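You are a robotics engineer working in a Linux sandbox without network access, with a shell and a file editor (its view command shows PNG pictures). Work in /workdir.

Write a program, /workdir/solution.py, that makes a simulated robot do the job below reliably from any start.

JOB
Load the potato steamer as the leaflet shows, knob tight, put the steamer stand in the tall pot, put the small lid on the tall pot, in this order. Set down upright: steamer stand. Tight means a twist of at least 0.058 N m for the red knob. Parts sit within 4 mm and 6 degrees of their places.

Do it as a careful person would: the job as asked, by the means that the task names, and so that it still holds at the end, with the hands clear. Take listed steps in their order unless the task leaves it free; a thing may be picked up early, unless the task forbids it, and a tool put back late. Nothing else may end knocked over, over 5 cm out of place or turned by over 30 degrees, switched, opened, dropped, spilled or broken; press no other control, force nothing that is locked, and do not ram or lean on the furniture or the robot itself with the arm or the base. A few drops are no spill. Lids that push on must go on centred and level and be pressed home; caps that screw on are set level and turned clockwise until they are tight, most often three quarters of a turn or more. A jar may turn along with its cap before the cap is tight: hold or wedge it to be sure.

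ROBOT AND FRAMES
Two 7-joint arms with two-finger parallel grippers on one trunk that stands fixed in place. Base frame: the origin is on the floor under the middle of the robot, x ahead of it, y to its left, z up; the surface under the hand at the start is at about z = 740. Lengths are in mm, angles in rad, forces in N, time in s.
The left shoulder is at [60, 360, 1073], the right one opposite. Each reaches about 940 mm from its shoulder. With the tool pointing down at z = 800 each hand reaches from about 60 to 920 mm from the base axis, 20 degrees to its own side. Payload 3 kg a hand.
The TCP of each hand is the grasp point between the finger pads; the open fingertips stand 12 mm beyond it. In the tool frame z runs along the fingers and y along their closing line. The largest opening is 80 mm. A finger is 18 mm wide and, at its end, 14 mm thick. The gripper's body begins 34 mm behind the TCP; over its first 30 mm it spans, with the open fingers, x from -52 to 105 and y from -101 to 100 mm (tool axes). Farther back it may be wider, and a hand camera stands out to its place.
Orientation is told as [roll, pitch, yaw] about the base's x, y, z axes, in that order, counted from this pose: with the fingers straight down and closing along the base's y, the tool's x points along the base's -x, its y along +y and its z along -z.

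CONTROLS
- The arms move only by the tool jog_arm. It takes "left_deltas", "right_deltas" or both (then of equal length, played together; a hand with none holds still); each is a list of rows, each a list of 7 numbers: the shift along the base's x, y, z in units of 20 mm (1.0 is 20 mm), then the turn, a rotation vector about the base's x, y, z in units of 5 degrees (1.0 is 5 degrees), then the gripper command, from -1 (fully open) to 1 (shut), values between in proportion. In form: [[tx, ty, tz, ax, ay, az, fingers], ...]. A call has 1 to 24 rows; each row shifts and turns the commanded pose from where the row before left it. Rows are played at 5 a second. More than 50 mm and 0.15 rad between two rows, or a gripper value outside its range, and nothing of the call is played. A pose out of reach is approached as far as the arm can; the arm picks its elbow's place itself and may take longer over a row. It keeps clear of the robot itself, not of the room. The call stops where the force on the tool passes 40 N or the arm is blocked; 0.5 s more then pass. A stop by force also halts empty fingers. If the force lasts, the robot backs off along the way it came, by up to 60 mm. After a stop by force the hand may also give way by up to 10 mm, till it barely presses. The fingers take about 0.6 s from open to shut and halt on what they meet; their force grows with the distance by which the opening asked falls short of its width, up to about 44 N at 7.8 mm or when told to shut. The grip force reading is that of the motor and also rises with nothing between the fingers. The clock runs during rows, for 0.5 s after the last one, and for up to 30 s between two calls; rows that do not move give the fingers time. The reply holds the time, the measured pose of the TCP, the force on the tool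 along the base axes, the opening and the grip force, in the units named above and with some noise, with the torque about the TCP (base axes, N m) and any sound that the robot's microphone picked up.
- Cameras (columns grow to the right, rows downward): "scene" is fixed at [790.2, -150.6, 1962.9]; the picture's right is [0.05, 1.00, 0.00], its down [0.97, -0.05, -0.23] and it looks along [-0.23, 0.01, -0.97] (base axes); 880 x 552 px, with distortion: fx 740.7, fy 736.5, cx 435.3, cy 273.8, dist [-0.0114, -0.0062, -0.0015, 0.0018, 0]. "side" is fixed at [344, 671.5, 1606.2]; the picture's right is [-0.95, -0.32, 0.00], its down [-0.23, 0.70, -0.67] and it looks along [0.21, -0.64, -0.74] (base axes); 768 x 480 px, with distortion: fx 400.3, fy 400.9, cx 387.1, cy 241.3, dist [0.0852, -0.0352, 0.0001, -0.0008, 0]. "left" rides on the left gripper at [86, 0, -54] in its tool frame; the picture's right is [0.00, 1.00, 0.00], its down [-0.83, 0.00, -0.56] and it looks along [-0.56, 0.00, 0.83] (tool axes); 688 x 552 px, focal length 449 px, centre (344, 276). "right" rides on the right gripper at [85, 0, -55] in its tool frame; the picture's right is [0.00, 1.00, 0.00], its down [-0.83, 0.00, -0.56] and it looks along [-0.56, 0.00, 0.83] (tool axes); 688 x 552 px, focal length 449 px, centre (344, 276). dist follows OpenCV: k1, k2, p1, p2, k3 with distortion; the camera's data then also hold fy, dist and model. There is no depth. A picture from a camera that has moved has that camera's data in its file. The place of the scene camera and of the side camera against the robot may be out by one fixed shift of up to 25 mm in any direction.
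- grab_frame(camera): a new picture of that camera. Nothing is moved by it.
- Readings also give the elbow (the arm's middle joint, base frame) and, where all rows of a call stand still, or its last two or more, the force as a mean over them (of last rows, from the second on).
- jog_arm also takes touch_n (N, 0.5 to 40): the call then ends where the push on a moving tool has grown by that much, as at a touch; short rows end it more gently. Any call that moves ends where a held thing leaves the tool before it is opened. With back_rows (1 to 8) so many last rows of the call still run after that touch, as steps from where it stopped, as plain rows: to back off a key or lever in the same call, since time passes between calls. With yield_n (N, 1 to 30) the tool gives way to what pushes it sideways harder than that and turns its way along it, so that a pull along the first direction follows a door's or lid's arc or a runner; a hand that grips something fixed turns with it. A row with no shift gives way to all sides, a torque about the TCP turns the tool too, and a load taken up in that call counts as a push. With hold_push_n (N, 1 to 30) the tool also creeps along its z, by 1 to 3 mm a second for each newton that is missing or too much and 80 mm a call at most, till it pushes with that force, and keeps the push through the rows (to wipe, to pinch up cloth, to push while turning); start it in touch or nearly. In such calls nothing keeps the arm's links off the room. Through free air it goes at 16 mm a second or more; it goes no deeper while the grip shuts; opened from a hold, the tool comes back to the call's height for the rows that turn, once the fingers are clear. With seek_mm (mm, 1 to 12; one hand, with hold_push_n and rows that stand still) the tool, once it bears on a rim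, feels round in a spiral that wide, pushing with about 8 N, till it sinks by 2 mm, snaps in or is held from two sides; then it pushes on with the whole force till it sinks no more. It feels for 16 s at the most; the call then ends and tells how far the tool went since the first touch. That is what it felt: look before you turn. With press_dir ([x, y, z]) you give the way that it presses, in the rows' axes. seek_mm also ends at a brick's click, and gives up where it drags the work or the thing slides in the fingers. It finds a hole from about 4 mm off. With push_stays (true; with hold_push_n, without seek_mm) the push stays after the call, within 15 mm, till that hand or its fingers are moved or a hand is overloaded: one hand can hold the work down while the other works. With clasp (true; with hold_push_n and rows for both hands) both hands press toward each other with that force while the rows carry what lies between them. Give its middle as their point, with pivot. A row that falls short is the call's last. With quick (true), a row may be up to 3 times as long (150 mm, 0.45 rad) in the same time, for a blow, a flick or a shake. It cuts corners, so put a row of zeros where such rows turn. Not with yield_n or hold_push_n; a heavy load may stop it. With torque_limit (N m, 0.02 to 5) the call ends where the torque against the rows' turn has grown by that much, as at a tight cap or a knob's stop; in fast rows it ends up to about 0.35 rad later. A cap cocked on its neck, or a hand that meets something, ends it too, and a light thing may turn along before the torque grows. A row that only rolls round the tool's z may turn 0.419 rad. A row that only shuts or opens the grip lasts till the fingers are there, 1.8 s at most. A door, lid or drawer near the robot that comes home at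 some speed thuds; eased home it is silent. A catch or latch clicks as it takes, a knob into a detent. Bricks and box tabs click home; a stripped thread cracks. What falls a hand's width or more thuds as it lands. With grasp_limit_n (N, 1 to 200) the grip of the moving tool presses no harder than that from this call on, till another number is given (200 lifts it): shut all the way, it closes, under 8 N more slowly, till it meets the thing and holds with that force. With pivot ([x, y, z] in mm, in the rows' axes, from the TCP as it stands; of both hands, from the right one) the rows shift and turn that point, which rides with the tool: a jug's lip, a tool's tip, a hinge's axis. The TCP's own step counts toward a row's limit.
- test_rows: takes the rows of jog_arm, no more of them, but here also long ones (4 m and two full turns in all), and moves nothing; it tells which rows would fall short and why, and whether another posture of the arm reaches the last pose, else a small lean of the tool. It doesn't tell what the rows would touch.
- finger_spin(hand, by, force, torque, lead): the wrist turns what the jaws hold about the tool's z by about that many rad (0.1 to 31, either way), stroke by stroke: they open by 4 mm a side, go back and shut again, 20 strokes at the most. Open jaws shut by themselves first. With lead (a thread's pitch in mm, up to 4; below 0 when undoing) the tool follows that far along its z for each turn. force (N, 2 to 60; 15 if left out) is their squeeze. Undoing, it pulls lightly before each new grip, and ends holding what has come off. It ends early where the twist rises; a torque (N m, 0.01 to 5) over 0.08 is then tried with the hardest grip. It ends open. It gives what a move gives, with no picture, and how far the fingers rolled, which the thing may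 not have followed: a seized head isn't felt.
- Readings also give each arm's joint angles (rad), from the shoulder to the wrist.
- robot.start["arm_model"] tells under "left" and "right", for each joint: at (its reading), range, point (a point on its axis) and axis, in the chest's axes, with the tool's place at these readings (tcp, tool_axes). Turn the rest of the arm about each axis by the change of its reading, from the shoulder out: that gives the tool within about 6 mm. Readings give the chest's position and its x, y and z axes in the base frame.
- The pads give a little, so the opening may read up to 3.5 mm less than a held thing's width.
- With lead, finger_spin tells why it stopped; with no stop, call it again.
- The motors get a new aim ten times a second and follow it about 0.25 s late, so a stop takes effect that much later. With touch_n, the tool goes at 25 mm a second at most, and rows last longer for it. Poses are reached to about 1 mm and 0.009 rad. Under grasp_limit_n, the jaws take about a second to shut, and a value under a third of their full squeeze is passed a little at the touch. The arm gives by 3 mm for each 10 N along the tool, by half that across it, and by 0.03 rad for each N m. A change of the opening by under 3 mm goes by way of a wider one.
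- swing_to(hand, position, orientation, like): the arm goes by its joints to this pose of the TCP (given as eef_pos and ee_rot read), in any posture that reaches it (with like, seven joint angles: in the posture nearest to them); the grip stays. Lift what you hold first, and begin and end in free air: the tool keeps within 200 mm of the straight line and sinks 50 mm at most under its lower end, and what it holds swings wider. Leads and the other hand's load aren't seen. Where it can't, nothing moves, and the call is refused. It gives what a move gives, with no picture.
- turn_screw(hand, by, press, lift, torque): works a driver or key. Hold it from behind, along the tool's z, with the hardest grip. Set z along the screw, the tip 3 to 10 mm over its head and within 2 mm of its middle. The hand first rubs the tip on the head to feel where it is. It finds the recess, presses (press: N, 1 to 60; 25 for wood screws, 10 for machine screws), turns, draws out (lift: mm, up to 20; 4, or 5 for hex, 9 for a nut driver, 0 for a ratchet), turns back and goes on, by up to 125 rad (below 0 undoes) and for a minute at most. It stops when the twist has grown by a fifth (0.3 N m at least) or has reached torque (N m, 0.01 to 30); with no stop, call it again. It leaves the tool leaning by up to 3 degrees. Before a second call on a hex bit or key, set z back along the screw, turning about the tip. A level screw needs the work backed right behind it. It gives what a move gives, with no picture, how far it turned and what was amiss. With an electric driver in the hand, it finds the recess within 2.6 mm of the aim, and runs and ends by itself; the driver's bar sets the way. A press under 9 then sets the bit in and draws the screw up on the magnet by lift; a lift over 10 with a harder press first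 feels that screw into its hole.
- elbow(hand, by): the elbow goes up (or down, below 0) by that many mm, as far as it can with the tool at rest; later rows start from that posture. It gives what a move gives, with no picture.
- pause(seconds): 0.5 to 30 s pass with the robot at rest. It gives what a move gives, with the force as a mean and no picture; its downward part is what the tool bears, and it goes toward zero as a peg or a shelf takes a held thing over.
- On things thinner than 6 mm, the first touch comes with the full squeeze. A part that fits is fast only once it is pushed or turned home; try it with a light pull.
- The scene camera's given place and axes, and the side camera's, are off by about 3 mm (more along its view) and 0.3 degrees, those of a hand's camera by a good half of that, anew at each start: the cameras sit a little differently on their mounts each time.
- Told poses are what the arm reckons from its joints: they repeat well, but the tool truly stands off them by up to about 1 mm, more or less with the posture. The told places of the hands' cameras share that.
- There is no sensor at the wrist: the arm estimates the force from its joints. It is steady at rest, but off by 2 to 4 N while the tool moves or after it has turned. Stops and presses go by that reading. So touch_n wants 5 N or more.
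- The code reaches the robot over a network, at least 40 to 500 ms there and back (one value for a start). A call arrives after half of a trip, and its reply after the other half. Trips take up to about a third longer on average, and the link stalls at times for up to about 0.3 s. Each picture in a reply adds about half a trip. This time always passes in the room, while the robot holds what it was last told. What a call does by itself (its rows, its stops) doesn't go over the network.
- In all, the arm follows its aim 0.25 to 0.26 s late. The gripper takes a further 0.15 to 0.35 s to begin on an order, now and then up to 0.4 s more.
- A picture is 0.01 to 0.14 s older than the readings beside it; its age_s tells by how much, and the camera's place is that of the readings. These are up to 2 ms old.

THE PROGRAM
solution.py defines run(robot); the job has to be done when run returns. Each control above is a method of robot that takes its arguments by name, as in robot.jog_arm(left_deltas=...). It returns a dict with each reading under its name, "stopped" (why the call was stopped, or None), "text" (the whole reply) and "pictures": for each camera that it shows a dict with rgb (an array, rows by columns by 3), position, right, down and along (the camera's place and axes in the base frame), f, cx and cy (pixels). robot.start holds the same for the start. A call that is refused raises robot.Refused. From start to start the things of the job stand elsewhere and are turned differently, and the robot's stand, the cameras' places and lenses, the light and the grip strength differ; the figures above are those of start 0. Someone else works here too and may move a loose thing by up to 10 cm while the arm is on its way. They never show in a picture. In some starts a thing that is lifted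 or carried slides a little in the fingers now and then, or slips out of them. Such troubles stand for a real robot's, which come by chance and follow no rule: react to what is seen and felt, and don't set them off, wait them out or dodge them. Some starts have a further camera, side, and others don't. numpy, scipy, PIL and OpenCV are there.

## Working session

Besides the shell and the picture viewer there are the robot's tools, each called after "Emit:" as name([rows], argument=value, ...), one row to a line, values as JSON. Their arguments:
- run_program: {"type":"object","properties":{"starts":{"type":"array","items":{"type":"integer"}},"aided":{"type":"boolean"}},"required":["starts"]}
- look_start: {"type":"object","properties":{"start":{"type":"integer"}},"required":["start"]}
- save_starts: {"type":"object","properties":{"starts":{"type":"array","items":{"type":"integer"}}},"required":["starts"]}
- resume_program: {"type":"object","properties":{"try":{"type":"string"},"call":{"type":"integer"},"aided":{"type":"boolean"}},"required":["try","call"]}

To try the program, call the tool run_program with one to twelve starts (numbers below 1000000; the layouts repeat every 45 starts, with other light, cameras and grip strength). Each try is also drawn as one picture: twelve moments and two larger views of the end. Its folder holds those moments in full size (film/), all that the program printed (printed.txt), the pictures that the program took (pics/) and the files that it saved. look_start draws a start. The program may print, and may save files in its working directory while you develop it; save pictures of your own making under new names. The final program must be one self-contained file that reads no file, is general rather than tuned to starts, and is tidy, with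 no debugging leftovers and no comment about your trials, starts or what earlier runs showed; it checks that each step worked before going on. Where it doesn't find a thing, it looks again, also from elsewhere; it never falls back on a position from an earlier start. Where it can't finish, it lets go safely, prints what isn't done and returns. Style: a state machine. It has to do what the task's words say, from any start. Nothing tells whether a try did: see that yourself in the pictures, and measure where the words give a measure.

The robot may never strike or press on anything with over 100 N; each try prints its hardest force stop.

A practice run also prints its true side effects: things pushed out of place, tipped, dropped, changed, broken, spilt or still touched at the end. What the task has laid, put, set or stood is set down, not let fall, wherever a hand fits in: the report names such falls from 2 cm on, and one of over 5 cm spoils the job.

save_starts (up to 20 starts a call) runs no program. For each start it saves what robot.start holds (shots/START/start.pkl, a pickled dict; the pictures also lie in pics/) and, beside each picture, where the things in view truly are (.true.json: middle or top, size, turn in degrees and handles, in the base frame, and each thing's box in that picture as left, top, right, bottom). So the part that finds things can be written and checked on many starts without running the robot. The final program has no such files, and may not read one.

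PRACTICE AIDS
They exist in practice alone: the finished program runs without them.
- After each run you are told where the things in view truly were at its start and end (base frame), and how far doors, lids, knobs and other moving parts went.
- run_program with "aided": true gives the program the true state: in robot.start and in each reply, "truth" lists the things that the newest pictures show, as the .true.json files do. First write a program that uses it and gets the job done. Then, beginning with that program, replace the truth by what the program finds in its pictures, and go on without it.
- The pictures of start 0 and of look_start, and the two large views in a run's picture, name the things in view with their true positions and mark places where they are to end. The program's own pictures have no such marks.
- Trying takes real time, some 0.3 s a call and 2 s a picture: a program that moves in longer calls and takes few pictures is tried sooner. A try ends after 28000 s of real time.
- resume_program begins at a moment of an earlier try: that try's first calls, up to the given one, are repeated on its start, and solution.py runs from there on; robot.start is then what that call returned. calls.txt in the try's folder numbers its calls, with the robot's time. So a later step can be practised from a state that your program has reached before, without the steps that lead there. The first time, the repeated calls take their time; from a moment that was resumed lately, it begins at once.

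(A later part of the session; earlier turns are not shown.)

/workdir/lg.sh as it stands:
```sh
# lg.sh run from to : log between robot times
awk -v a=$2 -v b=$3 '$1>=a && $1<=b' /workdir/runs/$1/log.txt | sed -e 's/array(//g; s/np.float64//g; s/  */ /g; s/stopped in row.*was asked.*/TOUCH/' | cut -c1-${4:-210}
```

```bash
cd /workdir && cat dev/p2_vision.py
```

```text
# ---------------------------------------------------------------------- seeing


def sample(image, pixels):
    """Bilinear values of an image at an array of (column, row)."""
    grid = np.asarray(pixels, np.float32)
    flat = grid.reshape(-1, grid.shape[-2] if grid.ndim > 1 else 1, 2)
    values = cv2.remap(image, flat, None, cv2.INTER_LINEAR, borderMode=cv2.BORDER_REPLICATE)
    return values.reshape(grid.shape[:-1] + image.shape[2:])


@dataclass(eq=False)
class Thing:
    """A sighting: the middle of a thing's foot (of a potato or knob: its middle)."""
    place: np.ndarray
    score: float = 0.0
    axes: np.ndarray = field(default_factory=lambda: np.eye(3))
    eye: np.ndarray = None
    rims: np.ndarray = ()

    @property
    def yaw(self):
        return np.degrees(np.arctan2(self.axes[1, 0], self.axes[0, 0]))

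    @property
    def slant(self):
        return np.degrees(np.arccos(np.clip(self.axes[2, 2], -1, 1)))

    def seen_from(self, tcp, tool):
        """The same thing in the tool's axes."""
        return Thing((self.place - tcp) @ tool, self.score, tool.T @ self.axes)

    def carried_by(self, tcp, tool):
        """A thing given in the tool's axes, back in the base frame."""
        return Thing(tcp + tool @ self.place, self.score, tool @ self.axes)

    def pose_to_be(self, place, yaw, hand_yaw):
        """The pose, near that yaw of the hand, that holds this thing level at a place and yaw."""
        tool = turn("z", yaw) @ self.axes.T
        angles = Rotation.from_matrix(tool * (-1, 1, -1)).as_euler("xyz", degrees=True)
        return np.r_[place - tool @ self.place, angles[:2], hand_yaw + wrap(angles[2] - hand_yaw)]


class View:
    """A picture of a hand camera, with the camera's mounting error taken out."""

    def __init__(self, picture, tcp, gap, error):
        self.rgb = np.asarray(picture["rgb"], np.float32)
        self.log = np.log(cv2.GaussianBlur(self.rgb, (0, 0), 0.7) + 10)
        self.focal = picture["f"]
        self.centre = np.array([picture["cx"], picture["cy"]]) - 0.5
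        self.told_axes = np.array([picture[k] for k in ("right", "down", "along")], float)
        self.tool = self.told_axes.T @ CAMERA_AXES
        self.told_eye = np.array(picture["position"], float)
        self.tcp, self.gap = tcp, gap
        self.correct(error)
        self.free = np.zeros(self.rgb.shape[:2], np.float32)
        self.free[2:-2, 2:-2] = 1
        for side in (-1, 1):
            self.hide([self.tcp + self.tool @ (x, side * (gap / 2 + y), z)
                       for x in (-10, 10) for y, z in ((-1.5, 12.5), (16, 12.5), (-1.5, -6), (30, -30), (0, -30))])

    def correct(self, error):
        """error: a shift (mm) and a turn about the TCP (mrad), both in the camera's axes."""
        twist = Rotation.from_rotvec(error[3:] @ self.told_axes / 1000).as_matrix()
        self.axes = self.told_axes @ twist.T
        self.eye = self.tcp + twist @ (self.told_eye - self.tcp + error[:3] @ self.told_axes)

    def hide(self, points):
        """Leave out the part of the picture that these points span."""
        cv2.fillConvexPoly(self.free, cv2.convexHull(self.pixel(points).astype(np.int32)), 0)

    def pixel(self, points):
        local = (np.asarray(points, float) - self.eye) @ self.axes.T
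        return self.centre + self.focal * local[..., :2] / np.maximum(local[..., 2:], 10)

    def ray(self, pixels):
        flat = (np.asarray(pixels, float) - self.centre) / self.focal
        return unit(flat @ self.axes[:2] + self.axes[2])

    def on_level(self, pixels, z):
        ray = self.ray(pixels)
        return self.eye + ray * (z - self.eye[2]) / np.minimum(ray[..., 2:], -0.01)

    def sees(self, points):
        return sample(self.free, self.pixel(points)) > 0.99

    def plan(self, centre, reach, step):
        """The picture laid on the level plane through centre: points, colours, validity."""
        offsets = np.arange(-reach, reach + step / 2, step)
        grid = np.stack(np.meshgrid(offsets, offsets, [0.0], indexing="ij"), -1)[:, :, 0] + centre
        pixels = self.pixel(grid)
        blur = 0.4 * step * self.focal / np.linalg.norm(centre - self.eye)
        return grid, sample(cv2.GaussianBlur(self.log, (0, 0), blur), pixels), sample(self.free, pixels) > 0.99

    def nearest_edges(self, image, pixels, normals, reach, rising=False):
        """Offset along each normal to the strongest edge within reach, and its strength."""
        steps = np.arange(-reach - 1, reach + 1.01, 0.25)
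        profile = sample(image, pixels[:, None] + steps[:, None] * normals[:, None])
        change = profile[:, 8:] - profile[:, :-8]
        strength = np.maximum(change, 0) if rising else np.linalg.norm(change, axis=-1)
        steps = steps[4:-4]
        best = np.argmax(strength * np.exp(-0.3 * (steps / reach) ** 2), axis=1)
        return steps[best], strength[np.arange(len(best)), best]


def calibrate_on_pads(views):
    """The camera's shift and roll on its mount, from where the finger pads show."""
    along = np.linspace(0, 1, 12)[:, None, None]
    points = (PAD_EDGES[:, 0] * (1 - along) + PAD_EDGES[:, 1] * along).reshape(-1, 3)
    ahead = np.tile(unit(PAD_EDGES[:, 1] - PAD_EDGES[:, 0]), (len(along), 1))

    def outline(view, x):
        view.correct(np.array([*x[:3], 0, 0, x[3]]))
        pixels, normals = [], []
        for side in (1, -1):
            a, b = (view.pixel(view.tcp + (p - (0, view.gap / 2, 0)) * (1, side, 1) @ view.tool.T)
                    for p in (points, points + ahead))
            pixels.append(a)
            normals.append(side * unit(b - a)[:, ::-1] * (1, -1))
        return np.vstack(pixels), np.vstack(normals)

    def contrast(x):
        pixels, normals = outline(views[0], x)
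        return np.tanh(2 * (sample(grey, pixels + 3 * normals) - sample(grey, pixels - 3 * normals))).mean()

    grey = np.mean([view.log.mean(axis=2) for view in views], axis=0)
    span = np.arange(-6, 6.1, 0.75)
    x = max((np.array([a, b, c, 0]) for a in span for b in span for c in (-6, -4, -2, 0, 2, 4, 6)), key=contrast)
    for reach in (5, 3, 2):
        pixels, normals = outline(views[0], x)
        offset, strength = views[0].nearest_edges(grey, pixels, normals, reach, rising=True)
        weight = strength / (strength + 0.15)

        def misfit(x):
            moved = ((outline(views[0], x)[0] - pixels) * normals).sum(axis=1)
            return np.r_[(moved - offset) * weight, x / 3]

        x = least_squares(misfit, x, loss="cauchy", f_scale=0.7).x
    return np.array([*x[:3], 0, 0, x[3]])


class RingSearch:
    """How well circles on one level follow the edges of a picture, for each centre."""

    def __init__(self, view, centre, reach, step=1.5):
        self.step = step
        self.grid, self.colour, valid = view.plan(centre, reach + 100, step)
        self.valid = cv2.erode(valid.astype(np.float32), np.ones((3, 3), np.uint8))
        self.inside = apart(self.grid, centre) <= reach
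        slope = (cv2.Sobel(self.colour, cv2.CV_32F, 0, 1) + 1j * cv2.Sobel(self.colour, cv2.CV_32F, 1, 0)) / 8
        self.edges = self.valid * (slope ** 2).mean(axis=2) / ((abs(slope) ** 2).mean(axis=2) + 0.02 ** 2)

    def offsets(self, radius):
        count = int(radius / self.step) + 3
        span = np.arange(-count, count + 1) * self.step
        return span[:, None] + 1j * span[None, :]

    @staticmethod
    def sweep(image, kernel):
        return cv2.filter2D(image.astype(np.float32), -1, kernel.astype(np.float32), borderType=cv2.BORDER_CONSTANT)

    def ring(self, radius):
        offsets = self.offsets(radius)
        band = np.exp(-0.5 * ((abs(offsets) - radius) / (0.6 * self.step)) ** 2)
        band /= band.sum()
        phase = 2 * np.angle(offsets)
        match = self.sweep(self.edges.real, band * np.cos(phase)) + self.sweep(self.edges.imag, band * np.sin(phase))
        return match / np.maximum(self.sweep(self.valid, band), 0.65)

    def peaks(self, score, least, spacing):
        """Indices of the local maxima of a score, the best first."""
        score = np.where(self.inside, score, -1)
        top = (score == ndimage.maximum_filter(score, int(spacing / self.step))) & (score > least)
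        return sorted(zip(*np.nonzero(top)), key=lambda index: -score[index])


def fit_rings(view, rings, thing, height_play=2.0, slant_play=1.0, reaches=(4, 2.5, 1.5)):
    """Refine the pose of a thing so that its circles lie on the edges of the picture."""
    points, ahead = [], []
    for x, y, z, radius in rings:
        angles = np.linspace(0, 360, int(20 + 1.5 * radius), endpoint=False)
        points.append((x, y, z) + radius * heading(angles))
        ahead.append(points[-1] + 0.1 * heading(angles + 90))
    points, ahead = np.vstack(points), np.vstack(ahead)
    play = np.array([30, 30, height_play, slant_play, slant_play, 10])

    def pose(x):
        return thing.place + x[:3], Rotation.from_rotvec(x[3:], degrees=True).as_matrix() @ thing.axes

    def project(x, local):
        place, axes = pose(x)
        return view.pixel(place + local @ axes.T)

    x = np.zeros(6)
    for reach in reaches:
        pixels = project(x, points)
        normals = unit(project(x, ahead) - pixels)[:, ::-1] * (1, -1)
        offset, strength = view.nearest_edges(view.log, pixels, normals, reach)
        shown = sample(view.free, pixels) > 0.99
        weight = shown * strength / (strength + 0.1)

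        def misfit(x):
            miss = ((project(x, points) - pixels) * normals).sum(axis=1) - offset
            return np.r_[0.5 * weight * miss / (1 + (2 * miss / reach) ** 2) ** 0.4, x / play]

        x = least_squares(misfit, x).x
    miss = ((project(x, points) - pixels) * normals).sum(axis=1) - offset
    score = (weight * (abs(miss) < 1)).sum() / max(shown.sum(), len(points) / 2)
    place, axes = pose(x)
    return Thing(place, score, axes, view.eye)


def ring_colour(view, centre, radii):
    """Median log colour on level circles round a point."""
    points = centre + np.multiply.outer(radii, heading(np.arange(0, 360, 10))).reshape(-1, 3)
    shown = view.sees(points)
    return np.median(sample(view.log, view.pixel(points[shown] if shown.any() else points)), axis=0)


def warmth(log_colour):
    return log_colour[..., 0] - log_colour[..., 2]


def redness(log_colour):
    return log_colour[..., 0] - 1.4 * log_colour[..., 1] + 0.4 * log_colour[..., 2]


def find_plates(view, near, reach, least=0.5, play=3.0):
    """Plates that stand, hub up, with their foot at about the height of near."""
    search = RingSearch(view, near + PLATE_DISC * UP, reach)
    cups = search.ring(CUP_RADIUS)
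    best, best_yaw = np.full(cups.shape, -9.0, np.float32), np.zeros(cups.shape)
    for yaw in np.arange(0, 120, 2.5):
        shifts = np.rint(CUP_CIRCLE * heading(yaw + CUP_ANGLES)[:, :2] / search.step).astype(int)
        total = sum(np.roll(cups, tuple(-shift), (0, 1)) for shift in shifts)
        best_yaw[total > best] = yaw
        best = np.maximum(best, total)
    score = 0.4 * search.ring(PLATE_RADIUS) + 0.2 * best
    plates = []
    for index in search.peaks(score, least, 160):
        guess = Thing(search.grid[index] - PLATE_DISC * UP, axes=turn("z", best_yaw[index]))
        plate = fit_rings(view, PLATE_RINGS + HUB_RINGS, guess, play, play)
        plates.append(replace(plate, score=score[index]))
    return plates


def find_bare_stand(view, near, reach):
    """The stand without plates: a plain metal disc on the wood."""
    _, _, height, radius = STAND_RINGS[0]
    search = RingSearch(view, at_height(near, TABLE_Z + height), reach)
    score = search.ring(radius)
    found = []
    for index in search.peaks(score, 0.55, 80):
        centre = search.grid[index]
        inside, outside = ring_colour(view, centre, [35, 50]), ring_colour(view, centre, [66, 72])
        if warmth(outside) - warmth(inside) > 0.2:
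            stand = fit_rings(view, STAND_RINGS, Thing(centre - height * UP), 0.7, 0.1)
            found.append(replace(stand, score=score[index]))
    return found


def find_stand(view, near, reach, tiers, least=0.4):
    """The stand with so many plates on it; it has the yaw of its top plate."""
    if not tiers:
        return find_bare_stand(view, near, reach)
    top = near + tier_foot(tiers) * UP
    return [replace(plate, place=at_height(plate.place, near[2]))
            for plate in find_plates(view, top, reach, least, 0.7) if abs(plate.place[2] - top[2]) < 7]


def find_full_stand(view, near, reach):
    return find_stand(view, near, reach, TIERS)


def find_pot(view, near, reach):
    """The open pot: a bright rim round a dark inside. Its yaw is that of the handles."""
    (_, _, height, outer), (_, _, _, inner) = POT_RINGS
    search = RingSearch(view, at_height(near, TABLE_Z + height), reach)
    score = (search.ring(outer) + search.ring(inner)) / 2
    found = []
    for index in search.peaks(score, 0.5, 120):
        centre = search.grid[index]
        rim, inside = ring_colour(view, centre, [(outer + inner) / 2]), ring_colour(view, centre, [78, 84])
        if rim.mean() - inside.mean() > 0.5:
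            pot = fit_rings(view, POT_RINGS, Thing(centre - height * UP), 0.7, 0.1, (2.5, 2, 1.5))
            yaws = np.arange(0, 180, 5.0)
            bars = pot.place + HANDLE_HEIGHT * UP + HANDLE_REACH * heading(yaws[:, None] + (-10, 0, 10, 170, 180, 190))
            yaw = yaws[np.argmax(redness(sample(view.log, view.pixel(bars))).mean(axis=1))]
            found.append(replace(pot, score=score[index], axes=turn("z", yaw)))
    return found


def find_lid(view, near, reach):
    """The lid, with its foot at about the height of near: a steel band round a red knob."""
    (_, _, height, outer), (_, _, inner_height, inner) = LID_RINGS
    search = RingSearch(view, near + height * UP, reach)
    score = (search.ring(outer) + RingSearch(view, near + inner_height * UP, reach).ring(inner)) / 2
    found = []
    for index in search.peaks(score, 0.35, 120):
        foot = search.grid[index] - height * UP
        if redness(ring_colour(view, foot + LID_KNOB_MIDDLE * UP, [5, 12])) > 0.35:
            lid = fit_rings(view, LID_RINGS, Thing(foot), 3.0, 2.0)
            found.append(replace(lid, score=score[index]))
    return found


def find_knobs(view, near, reach):
    """Round red patches of the knob's size, with their middle at the height of near."""
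    red = cv2.morphologyEx((redness(view.log) > 0.6).astype(np.uint8), cv2.MORPH_CLOSE, np.ones((5, 5), np.uint8))
    found = []
    for contour in cv2.findContours(red, cv2.RETR_EXTERNAL, cv2.CHAIN_APPROX_NONE)[0]:
        hull = cv2.convexHull(contour)
        if cv2.contourArea(contour) < max(150, 0.8 * cv2.contourArea(hull)):
            continue
        rays = view.ray(hull[:, 0])
        sight = unit(rays.mean(axis=0))
        across = sight_axes(sight)
        flat = (rays / (rays @ sight)[:, None] @ across.T).astype(np.float32) * 1000
        moments = cv2.moments(flat)
        middle = sight + np.array([moments["m10"], moments["m01"]]) / moments["m00"] / 1000 @ across
        place = view.on_level(view.pixel(view.eye + 100 * middle), near[2])
        width = 2 * np.sqrt(moments["m00"] / np.pi) * np.linalg.norm(place - view.eye) / 1000
        roundness = moments["m00"] / (np.pi * cv2.minEnclosingCircle(flat)[1] ** 2)
        if abs(width - KNOB_WIDTH - 0.5) < 4.5 and roundness > 0.7 and apart(place, near) <= reach:
            found.append(Thing(place, roundness, eye=view.eye))
    return sorted(found, key=lambda knob: -knob.score)


def sight_axes(sight):
    """Two unit vectors across a line of sight (or across each of many)."""
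    first = unit(np.cross(sight, (0.6, 0.8, 0.0)))
    return np.stack([first, np.cross(sight, first)], axis=-2)


def yellowness(view):
    smooth = cv2.GaussianBlur(view.rgb, (0, 0), 1.0)
    return np.log(np.maximum(0.3 * smooth[..., 0] + 0.7 * smooth[..., 1] - smooth[..., 2], 0) + 15)


def fit_potato(view, guess, yellow):
    """Fit an ellipse to a potato's outline. Gives its middle, at the distance of the guess."""
    angles = np.radians(np.arange(0, 360, 7.5))
    shape = np.stack([np.cos(angles), np.sin(angles), np.ones_like(angles), np.cos(2 * angles), np.sin(2 * angles)], 1)
    spokes = shape[:, :2] @ sight_axes(unit(guess - view.eye))
    stiffness = np.diag([0.05, 0.05, 0.7, 0.7, 0.7])
    x = np.zeros(5)
    for reach in (3.5, 2.5, 1.5):
        middle = guess + x[:2] @ spokes[[0, len(angles) // 4]]
        points = middle + (POTATO_RADIUS + shape[:, 2:] @ x[2:])[:, None] * spokes
        pixels = view.pixel(points)
        inward = view.pixel(points - spokes) - pixels
        scale = np.linalg.norm(inward, axis=1)
        offset, strength = view.nearest_edges(yellow, pixels, unit(inward), np.ceil(reach * scale.mean()), rising=True)
        shown = sample(view.free, pixels) > 0.99
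        wanted = shape @ x - offset / scale
        for _ in range(4):
            weight = shown * strength / (strength + 0.08) / np.hypot(1, 2 * (wanted - shape @ x) / reach)
            x = np.linalg.lstsq(np.vstack([shape * weight[:, None], stiffness]),
                                np.r_[wanted * weight, np.zeros(5)], rcond=None)[0]
    agree = shown * strength / (strength + 0.04) * (abs(wanted - shape @ x) < 0.8)
    plausible = abs(x[2]) < 2.6 and np.hypot(x[3], x[4]) < 2.6
    score = plausible * agree.sum() / max(shown.sum(), len(angles) / 3)
    return Thing(guess + x[:2] @ spokes[[0, len(angles) // 4]], score, eye=view.eye)


def find_potatoes(view, near, reach):
    """Round patches, yellower than all round them, with their middle at the height of near."""
    yellow = yellowness(view)
    grid, _, valid = view.plan(near, reach, 2.5)
    across = sight_axes(unit(grid - view.eye))
    pixels = view.pixel(grid)
    first, second = (view.pixel(grid + across[..., k, :]) - pixels for k in (0, 1))
    soft = cv2.GaussianBlur(yellow, (0, 0), view.focal / np.linalg.norm(near - view.eye))
    drops = []
    for angle in np.radians(np.arange(0, 360, 22.5)):
        spoke = np.cos(angle) * first + np.sin(angle) * second
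        outside = np.minimum(sample(soft, pixels + 16 * spoke), sample(soft, pixels + 19 * spoke))
        drops.append(np.tanh(3 * (sample(soft, pixels + 11 * spoke) - outside)))
    score = np.where(valid & (apart(grid, near) <= reach), np.sort(drops, axis=0)[:12].mean(axis=0), -1)
    found = []
    for index in zip(*np.nonzero((score == ndimage.maximum_filter(score, 13)) & (score > 0.15))):
        potato = fit_potato(view, grid[index], yellow)
        potato.place = view.on_level(view.pixel(potato.place), near[2])
        colour = ring_colour(view, potato.place, [3, 6, 9])
        if potato.score > 0.62 and colour[1] - colour[2] > 0.3 and redness(colour) < 0.25:
            found.append(potato)
    return sorted(found, key=lambda potato: -potato.score)


def read_cups(view, stand, tiers):
    """For each cup of the top plate: its seat, and the potato in it or None."""
    foot = stand.place + tier_foot(tiers) * UP
    metal = ring_colour(view, foot + PLATE_DISC * UP, [PLATE_RADIUS - 4])
    yellow = yellowness(view)
    cups = []
    for seat in foot + CUP_SEAT * UP + CUP_CIRCLE * heading(stand.yaw + CUP_ANGLES):
        potato = None
        if warmth(ring_colour(view, seat, [4, 8, 11])) - warmth(metal) > 0.4:
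            potato = fit_potato(view, fit_potato(view, seat, yellow).place, yellow)
            potato.place = view.on_level(view.pixel(potato.place), seat[2])
        cups.append((seat, potato))
    return cups


def wood_warmth(view):
    """The warmth of colour that parts the wooden table from the trays."""
    levels = (np.clip(warmth(view.log), -0.2, 1.2) * 150 + 30).astype(np.uint8)
    return cv2.threshold(levels, 0, 1, cv2.THRESH_OTSU)[0] / 150 - 0.2


def read_ground(view, middle, wood):
    """Height of the ground under a small thing, and posts round it where a tray's rim may be."""
    grid, colour, valid = view.plan(at_height(middle, TABLE_Z + TRAY_RIM), 60, 3.0)
    aside = np.linalg.norm(np.cross(unit(grid - view.eye), middle - view.eye), axis=-1)
    tray = warmth(colour) < wood
    valid &= aside > POTATO_RADIUS + 3
    close = valid & (aside < POTATO_RADIUS + 8)
    on_tray = 2 * (tray & close).sum() > close.sum()
    other = ndimage.binary_opening(valid & (tray != on_tray))
    rim = grid[other & ~ndimage.binary_erosion(other) & (apart(grid, middle) < 52)]
    return TABLE_Z + on_tray * TRAY_FLOOR, [(x, y, 5 if on_tray else 2, z, 0) for x, y, z in rim]
```

```bash
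cd /workdir && cat dev/p3_plan.py dev/p9_debug.py
```

```text
# -------------------------------------------------------------------- planning
# A pose is [x, y, z, roll, tilt, yaw]; its yaw runs on past half a turn, as the wrist does.
# An obstacle is an upright post: x, y, radius, top, and how far it is drawn out both ways along y.
# The hand is a set of balls: x, y, z, radius.

SIDE = {"left": 1, "right": -1}
SHOULDER = {hand: np.array([60.0, 360.0 * side, 1073.0]) for hand, side in SIDE.items()}
UPPER_ARM, FOREARM, FOREARM_KINK, WRIST_OFFSET, HAND_LENGTH = 326.6, 392.8, 12.1, 88.0, 207.0
SPIN_MIDDLE, SPIN_LIMIT = -45.0, 164.0
WRIST_RADII = (60.0, 53.0, 60.0, 33.0)
YAWS = np.arange(-260, 261, 10)
WIDE_OPEN, FINGERTIP, FINGER_WIDTH = 80.0, 12.0, 18.0
BARRED = 100.0
FAR = 1e4

HAND_BALLS = np.array([
    *((side * (10 + belly * (1 - abs(y) / 110)), y, z, 10)
      for side, y, (z, belly) in product((-1, 1), range(-90, 91, 12), ((-44, 0), (-66, 6), (-90, 12)))),
    *product((-42, -30), (-11, 0, 11), (-68, -85), [10]),
    *product((89, 105), (-5, 5), (-68, -82), [10]),
    *((x, y, 0.44 * x - 128, 8) for x in range(30, 86, 9) for y in (-5, 5)),
    *((x, y, -108, 10) for x, y, _ in 36 * heading(np.arange(0, 360, 20))),
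    *product([0], [0], (-140, -180), [46]),
], float)


def finger_balls(opening):
    """The room that the fingers sweep between this opening and a held thing."""
    return np.array([(x, side * y, z, 5.0)
                     for side, x, (z, back) in product((-1, 1), (-4, 4), ((7, 9), (-4, 12), (-16, 18), (-28, 24)))
                     for y in np.linspace(18, opening / 2 + back, 3)])


def tool_axes(poses):
    return turn("xyz", poses[..., 3:]) * (-1, 1, -1)


def pose_at(point, tilt, yaw, place_in_tool=(0, 0, 0)):
    """Pose(s) with the given attitude that have the point at a place in the tool's axes."""
    poses = np.stack(np.broadcast_arrays(*point, 0.0, tilt, yaw), axis=-1).astype(float)
    poses[..., :3] -= tool_axes(poses) @ place_in_tool
    return poses


def raised(poses, by):
    return poses + (0, 0, by, 0, 0, 0)


def at_z(pose, z):
    return raised(pose, z - pose[2])


def bearing(hand, points):
    span = points[..., :3] - SHOULDER[hand]
    return np.degrees(np.arctan2(span[..., 1], span[..., 0]))


def excess(value, easy, limit):
    """A cost: nothing up to the easy value, 1 at the limit, barred beyond it."""
    share = np.maximum((value - easy) / (limit - easy), 0)
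    return share ** 2 + BARRED * (share > 1)


def posture(hand, poses):
    """The arm's strain in each pose, with its elbow up, and the middles of its wrist's balls."""
    axes = tool_axes(poses)
    back, fingers = -axes[..., 0], axes[..., 2]
    root = poses[:, :3] - HAND_LENGTH * fingers
    forearm = heading(bearing(hand, root))
    for _ in range(6):
        across = unit(forearm - dot(forearm, fingers) * fingers)
        wrist = root - WRIST_OFFSET * across
        span = wrist - SHOULDER[hand]
        reach = np.linalg.norm(span, axis=1, keepdims=True)
        corner = np.arccos(np.clip((FOREARM ** 2 + reach ** 2 - UPPER_ARM ** 2) / (2 * FOREARM * reach), -1, 1))
        pitch = np.arcsin(span[:, 2:] / reach) - corner - np.radians(FOREARM_KINK)
        outward = heading(bearing(hand, wrist))
        forearm = outward * np.cos(pitch) + UP * np.sin(pitch)
    hinge = unit(np.cross(forearm, fingers))
    bend = np.degrees(np.arccos(np.clip(dot(forearm, fingers), -1, 1)))
    roll = np.degrees(np.arccos(np.clip(dot(hinge, np.cross(UP, outward)), -1, 1)))
    about = poses[:, 5:] - bearing(hand, wrist)[:, None]
    spin = SIDE[hand] * (about + wrap(np.degrees(np.arctan2(dot(back, hinge), dot(back, across))) - about))
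    strain = (excess(reach, 660, 712) + excess(reach, 310, 230) + excess(bend, 55, 18) + excess(bend, 140, 172)
              + excess(roll, 45, 105) + excess(abs(spin - SPIN_MIDDLE), SPIN_LIMIT - 45, SPIN_LIMIT - 10))
    bulge = wrist - SIDE[hand] * 75 * hinge
    return strain[:, 0], np.stack([wrist, bulge, wrist - 110 * forearm, bulge - 110 * forearm], axis=1)


def within_reach(hand, poses):
    """Poses in free air, shifted to or from the shoulder where the arm would be stretched or folded up."""
    span = posture(hand, np.atleast_2d(poses))[1][:, 0] - SHOULDER[hand]
    level = np.linalg.norm(span[:, :2], axis=1, keepdims=True)
    least, most = (np.sqrt(np.maximum(reach ** 2 - span[:, 2:] ** 2, 0)) for reach in (250, 700))
    shift = span[:, :2] * (np.clip(level, least, most) / level - 1)
    return poses + np.pad(shift, ((0, 0), (0, 4))).reshape(poses.shape)


def crowding(middles, radii, posts):
    """For each post and pose: 0 if all balls are well clear of it, 1 at a touch, more inside."""
    shares = [np.zeros(len(middles))]
    for x, y, radius, top, stretch in posts:
        beside = np.maximum(np.hypot(middles[..., 0] - x, np.maximum(abs(middles[..., 1] - y) - stretch, 0)) - radius, 0)
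        gap = np.hypot(beside, np.maximum(middles[..., 2] - top, 0)) - radii
        shares.append(np.maximum(1 - gap / (4 + 0.8 * radii), 0).max(axis=1))
    return np.array(shares)


def pose_costs(hand, poses, posts, opening=WIDE_OPEN, rims=()):
    """What each pose costs in strain and in nearness to obstacles."""
    cost, wrist = posture(hand, poses)
    usable = cost < BARRED
    if usable.any():
        balls = np.vstack([finger_balls(opening), HAND_BALLS])
        middles = poses[usable, None, :3] + balls[:, :3] @ tool_axes(poses[usable]).transpose(0, 2, 1)
        middles, radii = np.hstack([middles, wrist[usable]]), np.r_[balls[:, 3], WRIST_RADII]
        near = apart(posts[:, None], poses).min(axis=1) - posts[:, 2] - posts[:, 4] < 300
        cost[usable] += 3 * excess(crowding(middles, radii, posts[near]), 0, 1.1).sum(axis=0)
        cost[usable] += 2 * crowding(middles, radii, rims).max(axis=0) ** 2
    return cost


@dataclass
class Spot:
    """Where the hand takes or leaves a thing.

    The point lies at a depth along the fingers, or under it if the fingertips would pass the floor.
    """
    point: np.ndarray
    depth: float
    opening: float
    posts: np.ndarray
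    rims: np.ndarray = ()
    floor: float = 0.0

    def pose(self, tilt, yaw):
        tips = (FINGERTIP - self.depth, FINGER_WIDTH / 2) @ heading(abs(tilt))[:2]
        return raised(pose_at(self.point, tilt, yaw, (0, 0, self.depth)), max(self.floor + tips - self.point[2], 0))

    def costs(self, hand, tilt, yaws):
        poses = self.pose(tilt, yaws)
        return (pose_costs(hand, poses, self.posts, self.opening, self.rims) + posture(hand, raised(poses, 150))[0]
                + excess(-SIDE[hand] * self.point[1], 0, 260))


@dataclass
class Plan:
    cost: float
    hand: str
    take: np.ndarray
    leave: np.ndarray
    opening: float


def plan_transfer(source, target, tilts, starts, failed, twist=0.0, period=10):
    """The best hand and poses to take a thing and to leave it, turned by twist (mod period).

    tilts: the favourite first. starts: the present pose of each hand that may be used.
    failed: plans that came to nothing; others like them are shunned.
    """
    turns = YAWS[None, :] - YAWS[:, None]
    turning = 0.002 * abs(turns + twist) + BARRED * (turns % period != 0)
    plans = []
    for (hand, start), tilt in product(starts.items(), tilts):
        stay = (apart(start, source.point) < 30) & (abs(start[4] - tilt) < 2) & (abs(start[5] - YAWS) < 2)
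        taking = source.costs(hand, tilt, YAWS) + 0.001 * abs(YAWS - start[5]) - 0.4 * stay
        for plan in failed:
            if plan.hand == hand and plan.take[4] == tilt and apart(plan.take, source.point) < 15:
                taking += 3 * (abs(plan.take[5] - YAWS) < 25)
        total = taking[:, None] + target.costs(hand, tilt, YAWS + twist) + turning + 0.02 * abs(tilt - tilts[0])
        take, leave = np.unravel_index(np.argmin(total), total.shape)
        plans.append(Plan(total[take, leave], hand, source.pose(tilt, YAWS[take]),
                          target.pose(tilt, YAWS[leave] + twist), source.opening))
    return min(plans, key=lambda plan: plan.cost)


def plan_look(hand, yaw, point, distance, posts):
    """A pose of about that yaw whose camera looks steeply down at the point."""
    tilts, yaws = np.array(list(product((30, 20, 10, 0, -10), yaw + np.arange(-180, 181, 15)))).T
    poses = pose_at(point, tilts, yaws, CAMERA_PLACE + distance * unit(CAMERA_AXES[2] - 0.07 * CAMERA_AXES[1]))
    return poses[np.argmin(pose_costs(hand, poses, posts) + 0.01 * abs(yaws - yaw) - 0.03 * tilts)]


def plan_way(hand, start, goal, height, posts):
    """Up, and across at a safe height to above the goal; with upright fingers between where that is easier."""
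    first, last = at_z(start, max(height, start[2])), at_z(goal, max(height, goal[2]))
    count = int(max(np.linalg.norm((last - first)[:3]) / 40, np.linalg.norm((last - first)[3:]) / 7)) + 2
    direct = np.linspace(first, last, count)
    upright = direct.copy()
    upright[:, 4] = np.interp(np.linspace(0, 3, count), range(4), (first[4], 0, 0, last[4]))
    direct, upright = within_reach(hand, direct), within_reach(hand, upright)
    return upright if pose_costs(hand, direct, posts).mean() > pose_costs(hand, upright, posts).mean() + 0.3 else direct


class Scene:
    """What is known of the things on the table."""

    def __init__(self):
        self.stand = self.knob = self.pot = self.lid = None
        self.plates, self.potatoes, self.empty_cups = [], [], []
        self.tiers = 0
        self.back, self.middle, self.wall = 590.0, 0.0, -520.0

    def widen(self):
        """The leaflet stands behind the farthest part, and the wall beyond the pot."""
        for things, room in (([self.stand], 150), (self.plates, 85), (self.potatoes + [self.knob], 30)):
            self.back = max([self.back] + [thing.place[0] + room for thing in things if thing])
        if self.stand and not self.middle:
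            self.middle = self.stand.place[1]
        if self.pot:
            self.wall = min(self.wall, self.pot.place[1] - 140)

    def posts(self, *without, tiers=None):
        tiers = tiers or self.tiers
        stack = [(3, ROD_TOP), (HUB_WIDTH / 2, tier_foot(tiers + 1)), (PLATE_RADIUS, max(tier_foot(tiers) + 9, 3))]
        shapes = [
            ([self.stand], stack),
            (self.plates, [(PLATE_RADIUS, PLATE_DISC + 3), (HUB_WIDTH / 2, HUB_TOP)]),
            (self.potatoes + [self.knob], [(POTATO_RADIUS + 1, 12)]),
            ([self.pot], [(POT_RADIUS, POT_TOP)]),
            ([self.lid], [(LID_RADIUS, 12), (75, 30), (LID_KNOB_WIDTH / 2, LID_KNOB_MIDDLE + 6)]),
        ]
        posts = [(*thing.place[:2], radius, thing.place[2] + top, 0)
                 for things, shape in shapes for thing in things if thing and thing not in without
                 for radius, top in shape]
        if self.pot:
            corners = self.pot.place + (HANDLE_REACH - 10) * heading(self.pot.yaw + np.array([-9, 9, 171, 189]))
            posts += [(x, y, 19, z + HANDLE_HEIGHT + 5, 0) for x, y, z in corners]
        posts += [(self.back + 15 + 0.64 * top, self.middle + 120, 15, TABLE_Z + top, 230) for top in range(10, 251, 40)]
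        posts += [(500, self.wall - FAR, FAR, FAR, 0)]
        return np.array(posts)


# ---------------------------------------------------------------------- moving

TRAVEL_Z = 955.0
SOFT_FORCE, FULL_FORCE = 6.0, 200.0
ELBOW_PLAY = np.radians(18)


class Arms:
    """Both arms, with their grippers and cameras."""

    def __init__(self, robot, scene):
        self.robot, self.scene = robot, scene
        self.readings = dict(robot.start)
        self.opening = dict.fromkeys(HANDS, WIDE_OPEN)
        self.held_width = dict.fromkeys(HANDS, 0.0)
        self.camera_error = dict.fromkeys(HANDS, np.zeros(6))

    def gap(self, hand):
        return self.readings[hand + "_finger_gap"]

    def twist(self, hand):
        return self.readings[hand + "_wrist_torque"][2]

    def pose(self, hand):
        pose = np.r_[self.readings[hand + "_eef_pos"], np.degrees(self.readings[hand + "_ee_rot"])]
        about = bearing(hand, pose) + SIDE[hand] * np.degrees(self.readings[hand + "_joint angles"][6])
        pose[5] = about + wrap(pose[5] - about)
        return pose

    def rest(self, seconds=0.5):
        self.note(self.robot.pause(seconds=seconds))

    def look(self, hand):
        self.rest()
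        picture = self.robot.grab_frame(camera=hand)["pictures"][hand]
        return View(picture, self.pose(hand)[:3], self.gap(hand), self.camera_error[hand])

    def row(self, hand, shift=(0, 0, 0), spin=(0, 0, 0)):
        return np.r_[np.divide(shift, 20), np.divide(spin, 5), 1 - self.opening[hand] / 40].round(4).tolist()

    def rows(self, hand, way, stride=45.0):
        """Rows that lead through these poses, by at most a stride each."""
        rows, here = [], self.pose(hand)
        for goal in way:
            count = max(np.linalg.norm((goal - here)[:3]) / stride, np.linalg.norm((goal - here)[3:]) / 8)
            for there in np.linspace(here, goal, int(np.ceil(count - 1e-6)) + 1)[1:]:
                spin = Rotation.from_matrix(tool_axes(there) @ tool_axes(here).T).as_rotvec(degrees=True)
                rows.append(self.row(hand, (there - here)[:3], spin))
                here = there
        return rows

    def note(self, reply):
        """Take in the reply to a move. Tells whether a touch that was asked for ended it."""
        self.readings.update(reply)
        for hand in HANDS:
            if self.gap(hand) < 0.6 * self.held_width[hand] - 1:
                self.held_width[hand] = 0.0
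                raise Setback("the thing slipped out of the fingers")
        if reply["stopped"] and "as was asked" not in reply["stopped"]:
            raise Setback(reply["stopped"])
        if "out of reach" in reply["text"]:
            raise Setback("a pose is out of reach")
        return bool(reply["stopped"])

    def play(self, rows, **options):
        """Play rows, given for each hand. Tells whether a touch ended them."""
        count = max(map(len, rows.values()))
        rows = {hand: own + [self.row(hand)] * (count - len(own)) for hand, own in rows.items()}
        for first in range(0, count, 24):
            deltas = {hand + "_deltas": own[first:first + 24] for hand, own in rows.items()}
            if self.note(self.robot.jog_arm(**deltas, **options)):
                return True
        return False

    def move(self, ways, stride=45.0):
        """Lead each named hand through its poses, and make sure that it got there."""
        self.play({hand: self.rows(hand, way, stride) for hand, way in ways.items()})
        for hand, way in ways.items():
            miss = self.pose(hand) - way[-1]
            if np.linalg.norm(miss[:3]) > 12 or abs(miss[3:]).max() > 4:
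                raise Setback(f"the {hand} hand fell short of its pose")

    def straighten(self, hand):
        """The elbow drifts aside as the arm moves about; bring it back over the arm."""
        pose, joints = self.pose(hand), np.array(self.readings[hand + "_joint angles"])
        if abs(joints[2]) > ELBOW_PLAY:
            swing = -SIDE[hand] * np.radians(bearing(hand, posture(hand, pose[None])[1][0, 0]))
            joints[:3] = swing, joints[1] * np.cos(joints[0] - swing), 0
            with suppress(self.robot.Refused):
                self.note(self.robot.swing_to(hand=hand, position=pose[:3].tolist(), like=joints.tolist(),
                                              orientation=list(self.readings[hand + "_ee_rot"])))

    def travel(self, hand, goal, height=TRAVEL_Z, stride=45.0):
        here = self.pose(hand)
        if apart(here, goal) > 12 or abs(here - goal)[3:].max() > 6:
            self.move({hand: plan_way(hand, here, goal, height, self.scene.posts())}, stride)
            self.straighten(hand)
        if abs(self.pose(hand) - goal).max() > 2:
            self.move({hand: [goal]}, stride)

    def feel(self, hand, goal, force=8.0, stride=4.0):
        """Go slowly towards a pose until something is touched."""
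        return self.play({hand: self.rows(hand, [goal], stride)}, touch_n=force)

    def grip(self, hand, width, force=FULL_FORCE):
        self.opening[hand] = 0.0
        self.play({hand: [self.row(hand)] * 2}, grasp_limit_n=force)
        if abs(self.gap(hand) - width) > 0.2 * width:
            raise Setback(f"the fingers shut to {self.gap(hand):.0f} mm, not {width:.0f} mm")
        self.held_width[hand] = width

    def let_go(self, hand, opening, height=0.0):
        """Open the fingers, at first only so far that they still guide the thing; then rise to a height."""
        rows, here = [], self.pose(hand)
        way = [raised(here, 30), within_reach(hand, at_z(here, max(height, here[2] + 30)))] if height else []
        if height and self.held_width[hand]:
            self.opening[hand] = self.gap(hand) + 3.3
            rows = [self.row(hand)] * 6
        self.opening[hand], self.held_width[hand] = opening, 0.0
        self.play({hand: rows + [self.row(hand)] * 3 + self.rows(hand, way)})




# ---- development logger (not part of the final program)
import pickle, time, traceback, sys
np.set_printoptions(precision=1, suppress=True, linewidth=200)
LOG = open("log.txt", "w")
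G = dict(n=0, state="", truth=[], job=None)
def log(*a):
    t = G["job"].arms.readings["t"] if G["job"] else 0
    print(f"{t:6.1f}", *a, file=LOG); LOG.flush()
_step = Job.step
def step(self, state):
    G["job"] = self; G["state"] = state.name
    log("==", state.name, self.progress())
    r = _step(self, state)
    if r is State.RECOVER: log("SETBACK")
    return r
Job.step = step
_sb = Setback.__init__
def sb(self, *a): log("!!", *a); _sb(self, *a)
Setback.__init__ = sb
def look(self, hand):
    self.rest()
    r = self.robot.grab_frame(camera=hand); p = dict(r["pictures"][hand]); G["truth"] = r.get("truth") or []
    j = G["job"]
    q = dict(p, truth=G["truth"], cam=hand, error=self.camera_error[hand], read={k: v for k, v in self.readings.items() if k not in ("pictures", "truth", "arm_model")},
             tiers=j.scene.tiers, stand=j.scene.stand and (j.scene.stand.place, j.scene.stand.yaw), held=j.held and (j.held.place, j.held.axes), wood=j.wood.get(hand))
    del q["rgb"]; q["jpg"] = cv2.imencode(".png", np.asarray(p["rgb"]))[1]
    pickle.dump(q, open(f"p{G['n']:03d}_{G['state']}.pkl", "wb")); log("look", G["n"], hand); G["n"] += 1
    st = [t for t in G["truth"] if "stand" in t["name"]]
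    if st and G["state"].startswith(("INSPECT", "TIGHT")):
        c = np.array(st[0]["centre"])
        log("  truth", [(t["name"].split()[-1], *t["centre"], t["yaw"], t["tilt"]) for t in G["truth"] if apart(t["centre"], c) < 75])
    return View(p, self.pose(hand)[:3], self.gap(hand), self.camera_error[hand])
Arms.look = look
_play = Arms.play
def play(self, rows, **o):
    try: return _play(self, rows, **o)
    finally:
        R = self.readings
        for h in rows: log("  ", sys._getframe(1).f_code.co_name, h[0], len(rows[h]), self.pose(h), "F", R[h + "_wrist_force"], R[h + "_wrist_torque"][2], "gap", R[h + "_finger_gap"], R[h + "_grasp_force"], np.degrees(R[h + "_joint angles"]).round().astype(int), (R.get("stopped") or "")[:150], [(k, R[k]) for k in R if "sound" in k or "reach" in k or "hear" in k] or "")
        for k in [k for k in R if "sound" in k or "reach" in k or "hear" in k]: del R[k]
Arms.play = play
def wrapfind(fn, key):
    f = globals()[fn]
    def g(view, near, reach, *a, **k):
        out = f(view, near, reach, *a, **k)
        if reach < 200:
            T = [t for t in G["truth"] if key in t["name"]]
            log("  ", fn, np.array(near), [(o.place, round(float(o.score), 2), round(o.yaw, 1), round(o.slant, 1), "err", o.place[:2] - min(T, key=lambda t: apart(t["centre"], o.place))["centre"][:2] if T else "") for o in out])
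        return out
    globals()[fn] = g
for fn, key in [("find_plates", "plate"), ("find_bare_stand", "stand"), ("find_pot", "tall"), ("find_lid", "lid"), ("find_knobs", "knob"), ("find_potatoes", "scrub")]: wrapfind(fn, key)
_rc = read_cups
def read_cups(view, stand, tiers):
    out = _rc(view, stand, tiers); log("   cups", [(s[:2], p and (p.place - s)[:2], p and round(float(p.score), 2)) for s, p in out]); return out
_mh = Job.measure_held_plate
def mh(self, view):
    a = self.held; _mh(self, view); b = self.held
    log("   held", a.place, "->", b.place, Rotation.from_matrix(b.axes @ a.axes.T).as_rotvec(degrees=True), round(b.score, 2))
Job.measure_held_plate = mh
_tk = Job.take
def tk(self, *a, **k):
    _tk(self, *a, **k); log("   plan", self.plan)
Job.take = tk
_ts = Job.take_stock
def ts(self, *a):
    t = time.process_time(); m = _ts(self, *a); s = self.scene
    log("   stock", m, round(time.process_time() - t, 1), s.back, s.tiers, [(p.place[:2].round(), round(float(p.score), 2)) for p in [s.stand, s.pot, s.lid, s.knob] + s.plates + s.potatoes if p], self.arms.camera_error); return m
Job.take_stock = ts
_kh = Job.knob_height
def kh(self, view):
    z = _kh(self, view); log("   knob z", round(z, 1), "tcp", view.tcp); return z
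Job.knob_height = kh

def enc(x):
    if isinstance(x, (Thing, Plan, Scene)): return ("@", type(x).__name__, {k: enc(v) for k, v in vars(x).items()})
    if type(x) in (list, tuple): return type(x)(enc(v) for v in x)
    return x
def dec(x):
    if type(x) is tuple and len(x) == 3 and isinstance(x[0], str) and x[0] == "@":
        o = object.__new__(globals()[x[1]]); vars(o).update({k: dec(v) for k, v in x[2].items()}); return o
    if type(x) in (list, tuple): return type(x)(dec(v) for v in x)
    return x
class Counting:
    def __init__(self, r): self._r = r
    def __getattr__(self, k):
        a = getattr(self._r, k)
        if k in ("start", "Refused"): return a
        def f(*p, **q): G["calls"] += 1; return a(*p, **q)
        return f
G["calls"] = 0; STATES = []; RESUME = None
_st2 = Job.step
def st2(self, state):
    global RESUME
    if RESUME:
        S = RESUME; RESUME = None; state = State[S["state"]]; G["calls"] = S["calls"]; G["n"] = S["n"]
        vars(self).update({k: dec(v) for k, v in S["job"].items()}); vars(self.arms).update(S["arms"]); self.arms.scene = self.scene
    STATES.append(pickle.dumps(dict(state=state.name, calls=G["calls"], n=G["n"], t=self.arms.readings["t"], job={k: enc(v) for k, v in vars(self).items() if k not in ("robot", "arms")},
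                       arms={k: v for k, v in vars(self.arms).items() if k not in ("robot", "scene", "readings")})))
    pickle.dump(STATES, open("states.pkl", "wb"))
    try: return _st2(self, state)
    except Exception: log("!! CRASH", traceback.format_exc()); raise
Job.step = st2
def run(robot): Job(Counting(robot)).run()
```

```bash
cd /workdir && sh lg.sh 019_start20 750 812 230; ls runs/019_start20 | tail -60 | tr '\n' ' '; cat dev/tw.py
```

```text
 757.8 feel r 38 [ 613.2 -398.2 908.9 -0.1 0.2 0.1] F [0.0, 0.1, -5.2] -0.16 gap 29.6 23.6 [ 3 14 -7 126 3 40 -6] TOUCH
 760.8 let_go r 11 [ 613.3 -397.9 955.4 -0.1 0.1 -0. ] F [-1.1, 0.5, -1.0] -0.52 gap 45.5 0.1 [ 3 10 -7 125 1 46 -5] 
 760.8 == INSPECT_POT (3, 0, True, False)
 762.4 move r 5 [ 658.7 -397.2 1088.7 0.1 29.6 0.2] F [-0.9, 0.3, -1.4] -0.5 gap 45.5 0.1 [ 2 31 -7 70 1 109 -5] 
 763.5 look 76 right
 763.5 truth [('stand', 614.0, -398.0, 823.0, -97.0, 0), ('plate', 613.0, -398.0, 869.0, -42.0, 0), ('potato', 642.0, -365.0, 864.0, -170.0, 32), ('potato', 570.0, -388.0, 823.0, 110.0, 0), ('potato', 643.0, -365.0, 822.0, 164.0, 
 763.5 find_pot [ 613.4 -397.3 739.9] [([ 613.3, -397.2, 739.9]), 0.95, (80.0), (0.0), 'err', [-1.7, 0.8]))]
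 763.5 find_plates [ 613.3 -397.2 848. ] [([ 611.3, -397.6, 848.8]), 0.91, (48.7), (0.3), 'err', [-1.7, 0.4]))]
 763.5 == TAKE_LID (3, 0, True, True)
 766.0 move r 8 [ 770.9 -138.8 955.9 -0.1 0.4 -0.2] F [-2.1, -0.5, 0.0] -0.41 gap 61.4 0.0 [18 43 -1 72 1 66 17] 
 766.8 move r 1 [ 770.5 -139.3 929.5 0.3 -0.1 -0.2] F [0.5, 0.3, -0.4] -0.4 gap 61.4 0.0 [18 44 -1 74 1 62 17] 
 767.8 look 77 right
 767.8 find_lid [ 771.2 -139.7 739.3] [([ 769.3, -139.5, 740.7]), 0.85, (0.0), (0.3), 'err', [-0.7, 0.5]))]
 769.4 move r 3 [ 769.4 -138.7 822.8 -0.2 -0.1 0.3] F [-0.6, -0.3, 0.5] -0.46 gap 61.4 0.2 [18 53 -1 75 1 52 17] 
 770.7 feel r 5 [ 769.6 -139.7 813.6 -0.4 -0.1 0.3] F [0.3, 0.0, 0.8] 0.07 gap 61.4 0.2 [18 54 -1 75 1 52 17] TOUCH
 770.7 !! the fingers met something beside the lid
 770.7 SETBACK
 770.7 == RECOVER (3, 0, True, True)
 772.9 let_go r 7 [ 769.3 -140.3 955. 0.1 0. 0.2] F [-1.1, -0.4, -2.5] 0.11 gap 79.5 0.0 [18 42 -1 74 1 64 17] 
 777.0 move r 14 [ 391. -343.5 1299.1 -0.1 -0.1 -0.2] F [-0.1, 0.1, -1.8] 0.19 gap 79.5 0.1 [ 13 -38 -6 120 -4 98 8] 
 777.0 == SURVEY (3, 0, True, True)
 779.5 move l 7 [ 535. 370. 1129.8 -0.1 27.7 0. ] F [-0.6, -1.2, -1.9] 0.03 gap 79.9 0.0 [ 3 3 -4 103 0 101 -1] 
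 779.5 move r 9 [ 535.4 -98.7 1129.4 -0.2 28. 0. ] F [1.6, -0.5, -1.4] -0.02 gap 79.5 0.1 [ 20 14 5 89 10 102 25] 
 780.6 look 78 left
 781.8 look 79 right
 784.7 move l 7 [ 536.4 91.5 1130.6 -0.2 28.2 0. ] F [-2.2, -2.2, -0.3] -0.17 gap 79.9 0.0 [ 17 15 8 88 10 102 26] 
 784.7 move r 7 [ 535.2 -348.9 1129.8 0.2 28.2 0.2] F [0.0, 1.0, -1.9] 0.11 gap 79.5 0.0 [ 6 4 -6 102 1 102 1] 
 785.7 look 80 left
 786.9 look 81 right
 789.2 move l 4 [ 670. 88.7 1129.4 0.4 18.2 0.1] F [-2.0, -0.5, -0.7] -0.02 gap 79.9 0.0 [ 18 38 6 53 3 106 24] 
 789.2 move r 4 [ 669.6 -351.8 1129.8 0.1 18. -0.2] F [0.9, 1.5, -1.5] 0.11 gap 79.5 0.0 [ 5 23 -6 76 2 99 0] 
 790.3 look 82 left
 791.5 look 83 right
 794.0 move l 9 [ 669.2 370.5 1130.2 -0.3 18.1 -0.2] F [0.1, -2.2, -0.8] -0.18 gap 79.9 0.0 [ 0 23 -1 76 0 99 -1] 
 794.0 move r 7 [ 669.8 -110.5 1129.8 0.1 18. 0.2] F [-1.4, 0.7, -0.9] 0.06 gap 79.5 0.1 [ 19 34 2 58 5 104 21] 
 795.1 look 84 left
 796.3 look 85 right
 796.3 stock [] 6.1 825.5958815110952 3 [([ 611., -398.]), 0.91), ([ 613., -397.]), 0.95), ([ 611., -403.]), 0.69)] {'left': [-1.9, 0.4, 3.5, 4.3, -1.2, -3.1]), 'right': [ 0.2, -0.7, 2. , 6.3, 1. , 0.5])}
 796.3 == TAKE_LID (3, 0, True, True)
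 805.2 move l 10 [ 371.1 560.5 1199. -0.1 -0.3 29.9] F [-0.7, -2.9, -0.9] 0.0 gap 79.9 0.0 [-15 -36 -13 133 -8 82 5] 
 808.3 move r 8 [ 613.1 -401.2 1091.9 -0.3 -0.2 -0.1] F [0.1, 0.3, -1.2] 0.03 gap 61.4 0.1 [ 4 0 -8 115 0 64 -4] 
 809.3 look 86 right
 809.3 find_lid [ 610.7 -402.7 901.4] []
 810.7 move r 3 [ 623.1 -401.6 1156.7 0. 20.1 0. ] F [-0.2, 0.3, -1.3] -0.02 gap 61.4 0.1 [ 4 15 -9 84 1 102 -5] 
 811.8 look 87 right
 811.8 find_lid [ 610.7 -402.7 901.4] []
 811.8 !! the lid is not where it was expected
 811.8 SETBACK
 811.8 == RECOVER (3, 0, True, True)
p074_TAKE_STAND.pkl p075_LOWER_STAND.pkl p076_INSPECT_POT.pkl p077_TAKE_LID.pkl p078_SURVEY.pkl p079_SURVEY.pkl p080_SURVEY.pkl p081_SURVEY.pkl p082_SURVEY.pkl p083_SURVEY.pkl p084_SURVEY.pkl p085_SURVEY.pkl p086_TAKE_LID.pkl p087_TAKE_LID.pkl p088_SURVEY.pkl p089_SURVEY.pkl p090_SURVEY.pkl p091_SURVEY.pkl p092_SURVEY.pkl p093_SURVEY.pkl p094_SURVEY.pkl p095_SURVEY.pkl p096_TAKE_LID.pkl p097_TAKE_LID.pkl p098_TAKE_LID.pkl p099_TAKE_LID.pkl p100_SURVEY.pkl p101_SURVEY.pkl p102_SURVEY.pkl p103_SURVEY.pkl p104_SURVEY.pkl p105_SURVEY.pkl p106_SURVEY.pkl p107_SURVEY.pkl p108_TAKE_LID.pkl p109_TAKE_LID.pkl p110_SURVEY.pkl p111_SURVEY.pkl p112_SURVEY.pkl p113_SURVEY.pkl p114_SURVEY.pkl p115_SURVEY.pkl p116_SURVEY.pkl p117_SURVEY.pkl p118_TAKE_LID.pkl p119_TAKE_LID.pkl p120_SURVEY.pkl p121_SURVEY.pkl p122_SURVEY.pkl p123_SURVEY.pkl p124_SURVEY.pkl p125_SURVEY.pkl p126_SURVEY.pkl p127_SURVEY.pkl p128_TAKE_LID.pkl p129_TAKE_LID.pkl pics printed.txt solution.py states.pkl import sys,time;sys.path.insert(0,'/workdir')
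from lib import *
exec(''.join(open(f'/workdir/dev/{f}.py').read() for f in('p1_head','p2_vision','p3_plan','p4_job')))
np.set_printoptions(precision=2,suppress=True,linewidth=170)
def vw(f,n=None):
    if n is not None: f=glob.glob(f'/workdir/runs/{f}/p{n:03d}_*.pkl')[0]
    p=pickle.load(open(f,'rb'));p['rgb']=cv2.imdecode(p['jpg'],1);p['file']=f
    v=View(p,np.array(p['read'][p['cam']+'_eef_pos']),p['read'][p['cam']+'_finger_gap'],p['error'])
    v.p=p;return v
def files(pat,state=''): return sorted(glob.glob(f'/workdir/runs/{pat}/p[0-9]*_{state}*.pkl'))
def show(L,nc=3,sc=.75,name='a'):
    ims=[]
    for r,n in L:
        v=vw(r,n);im=v.p['rgb'].copy();cv2.putText(im,v.p['file'].split('runs/')[1][:-4],(5,22),0,.7,(255,0,255),2);ims.append(im)
    save(name,cv2.resize(grid(ims,nc),None,fx=sc,fy=sc,interpolation=cv2.INTER_AREA))
```

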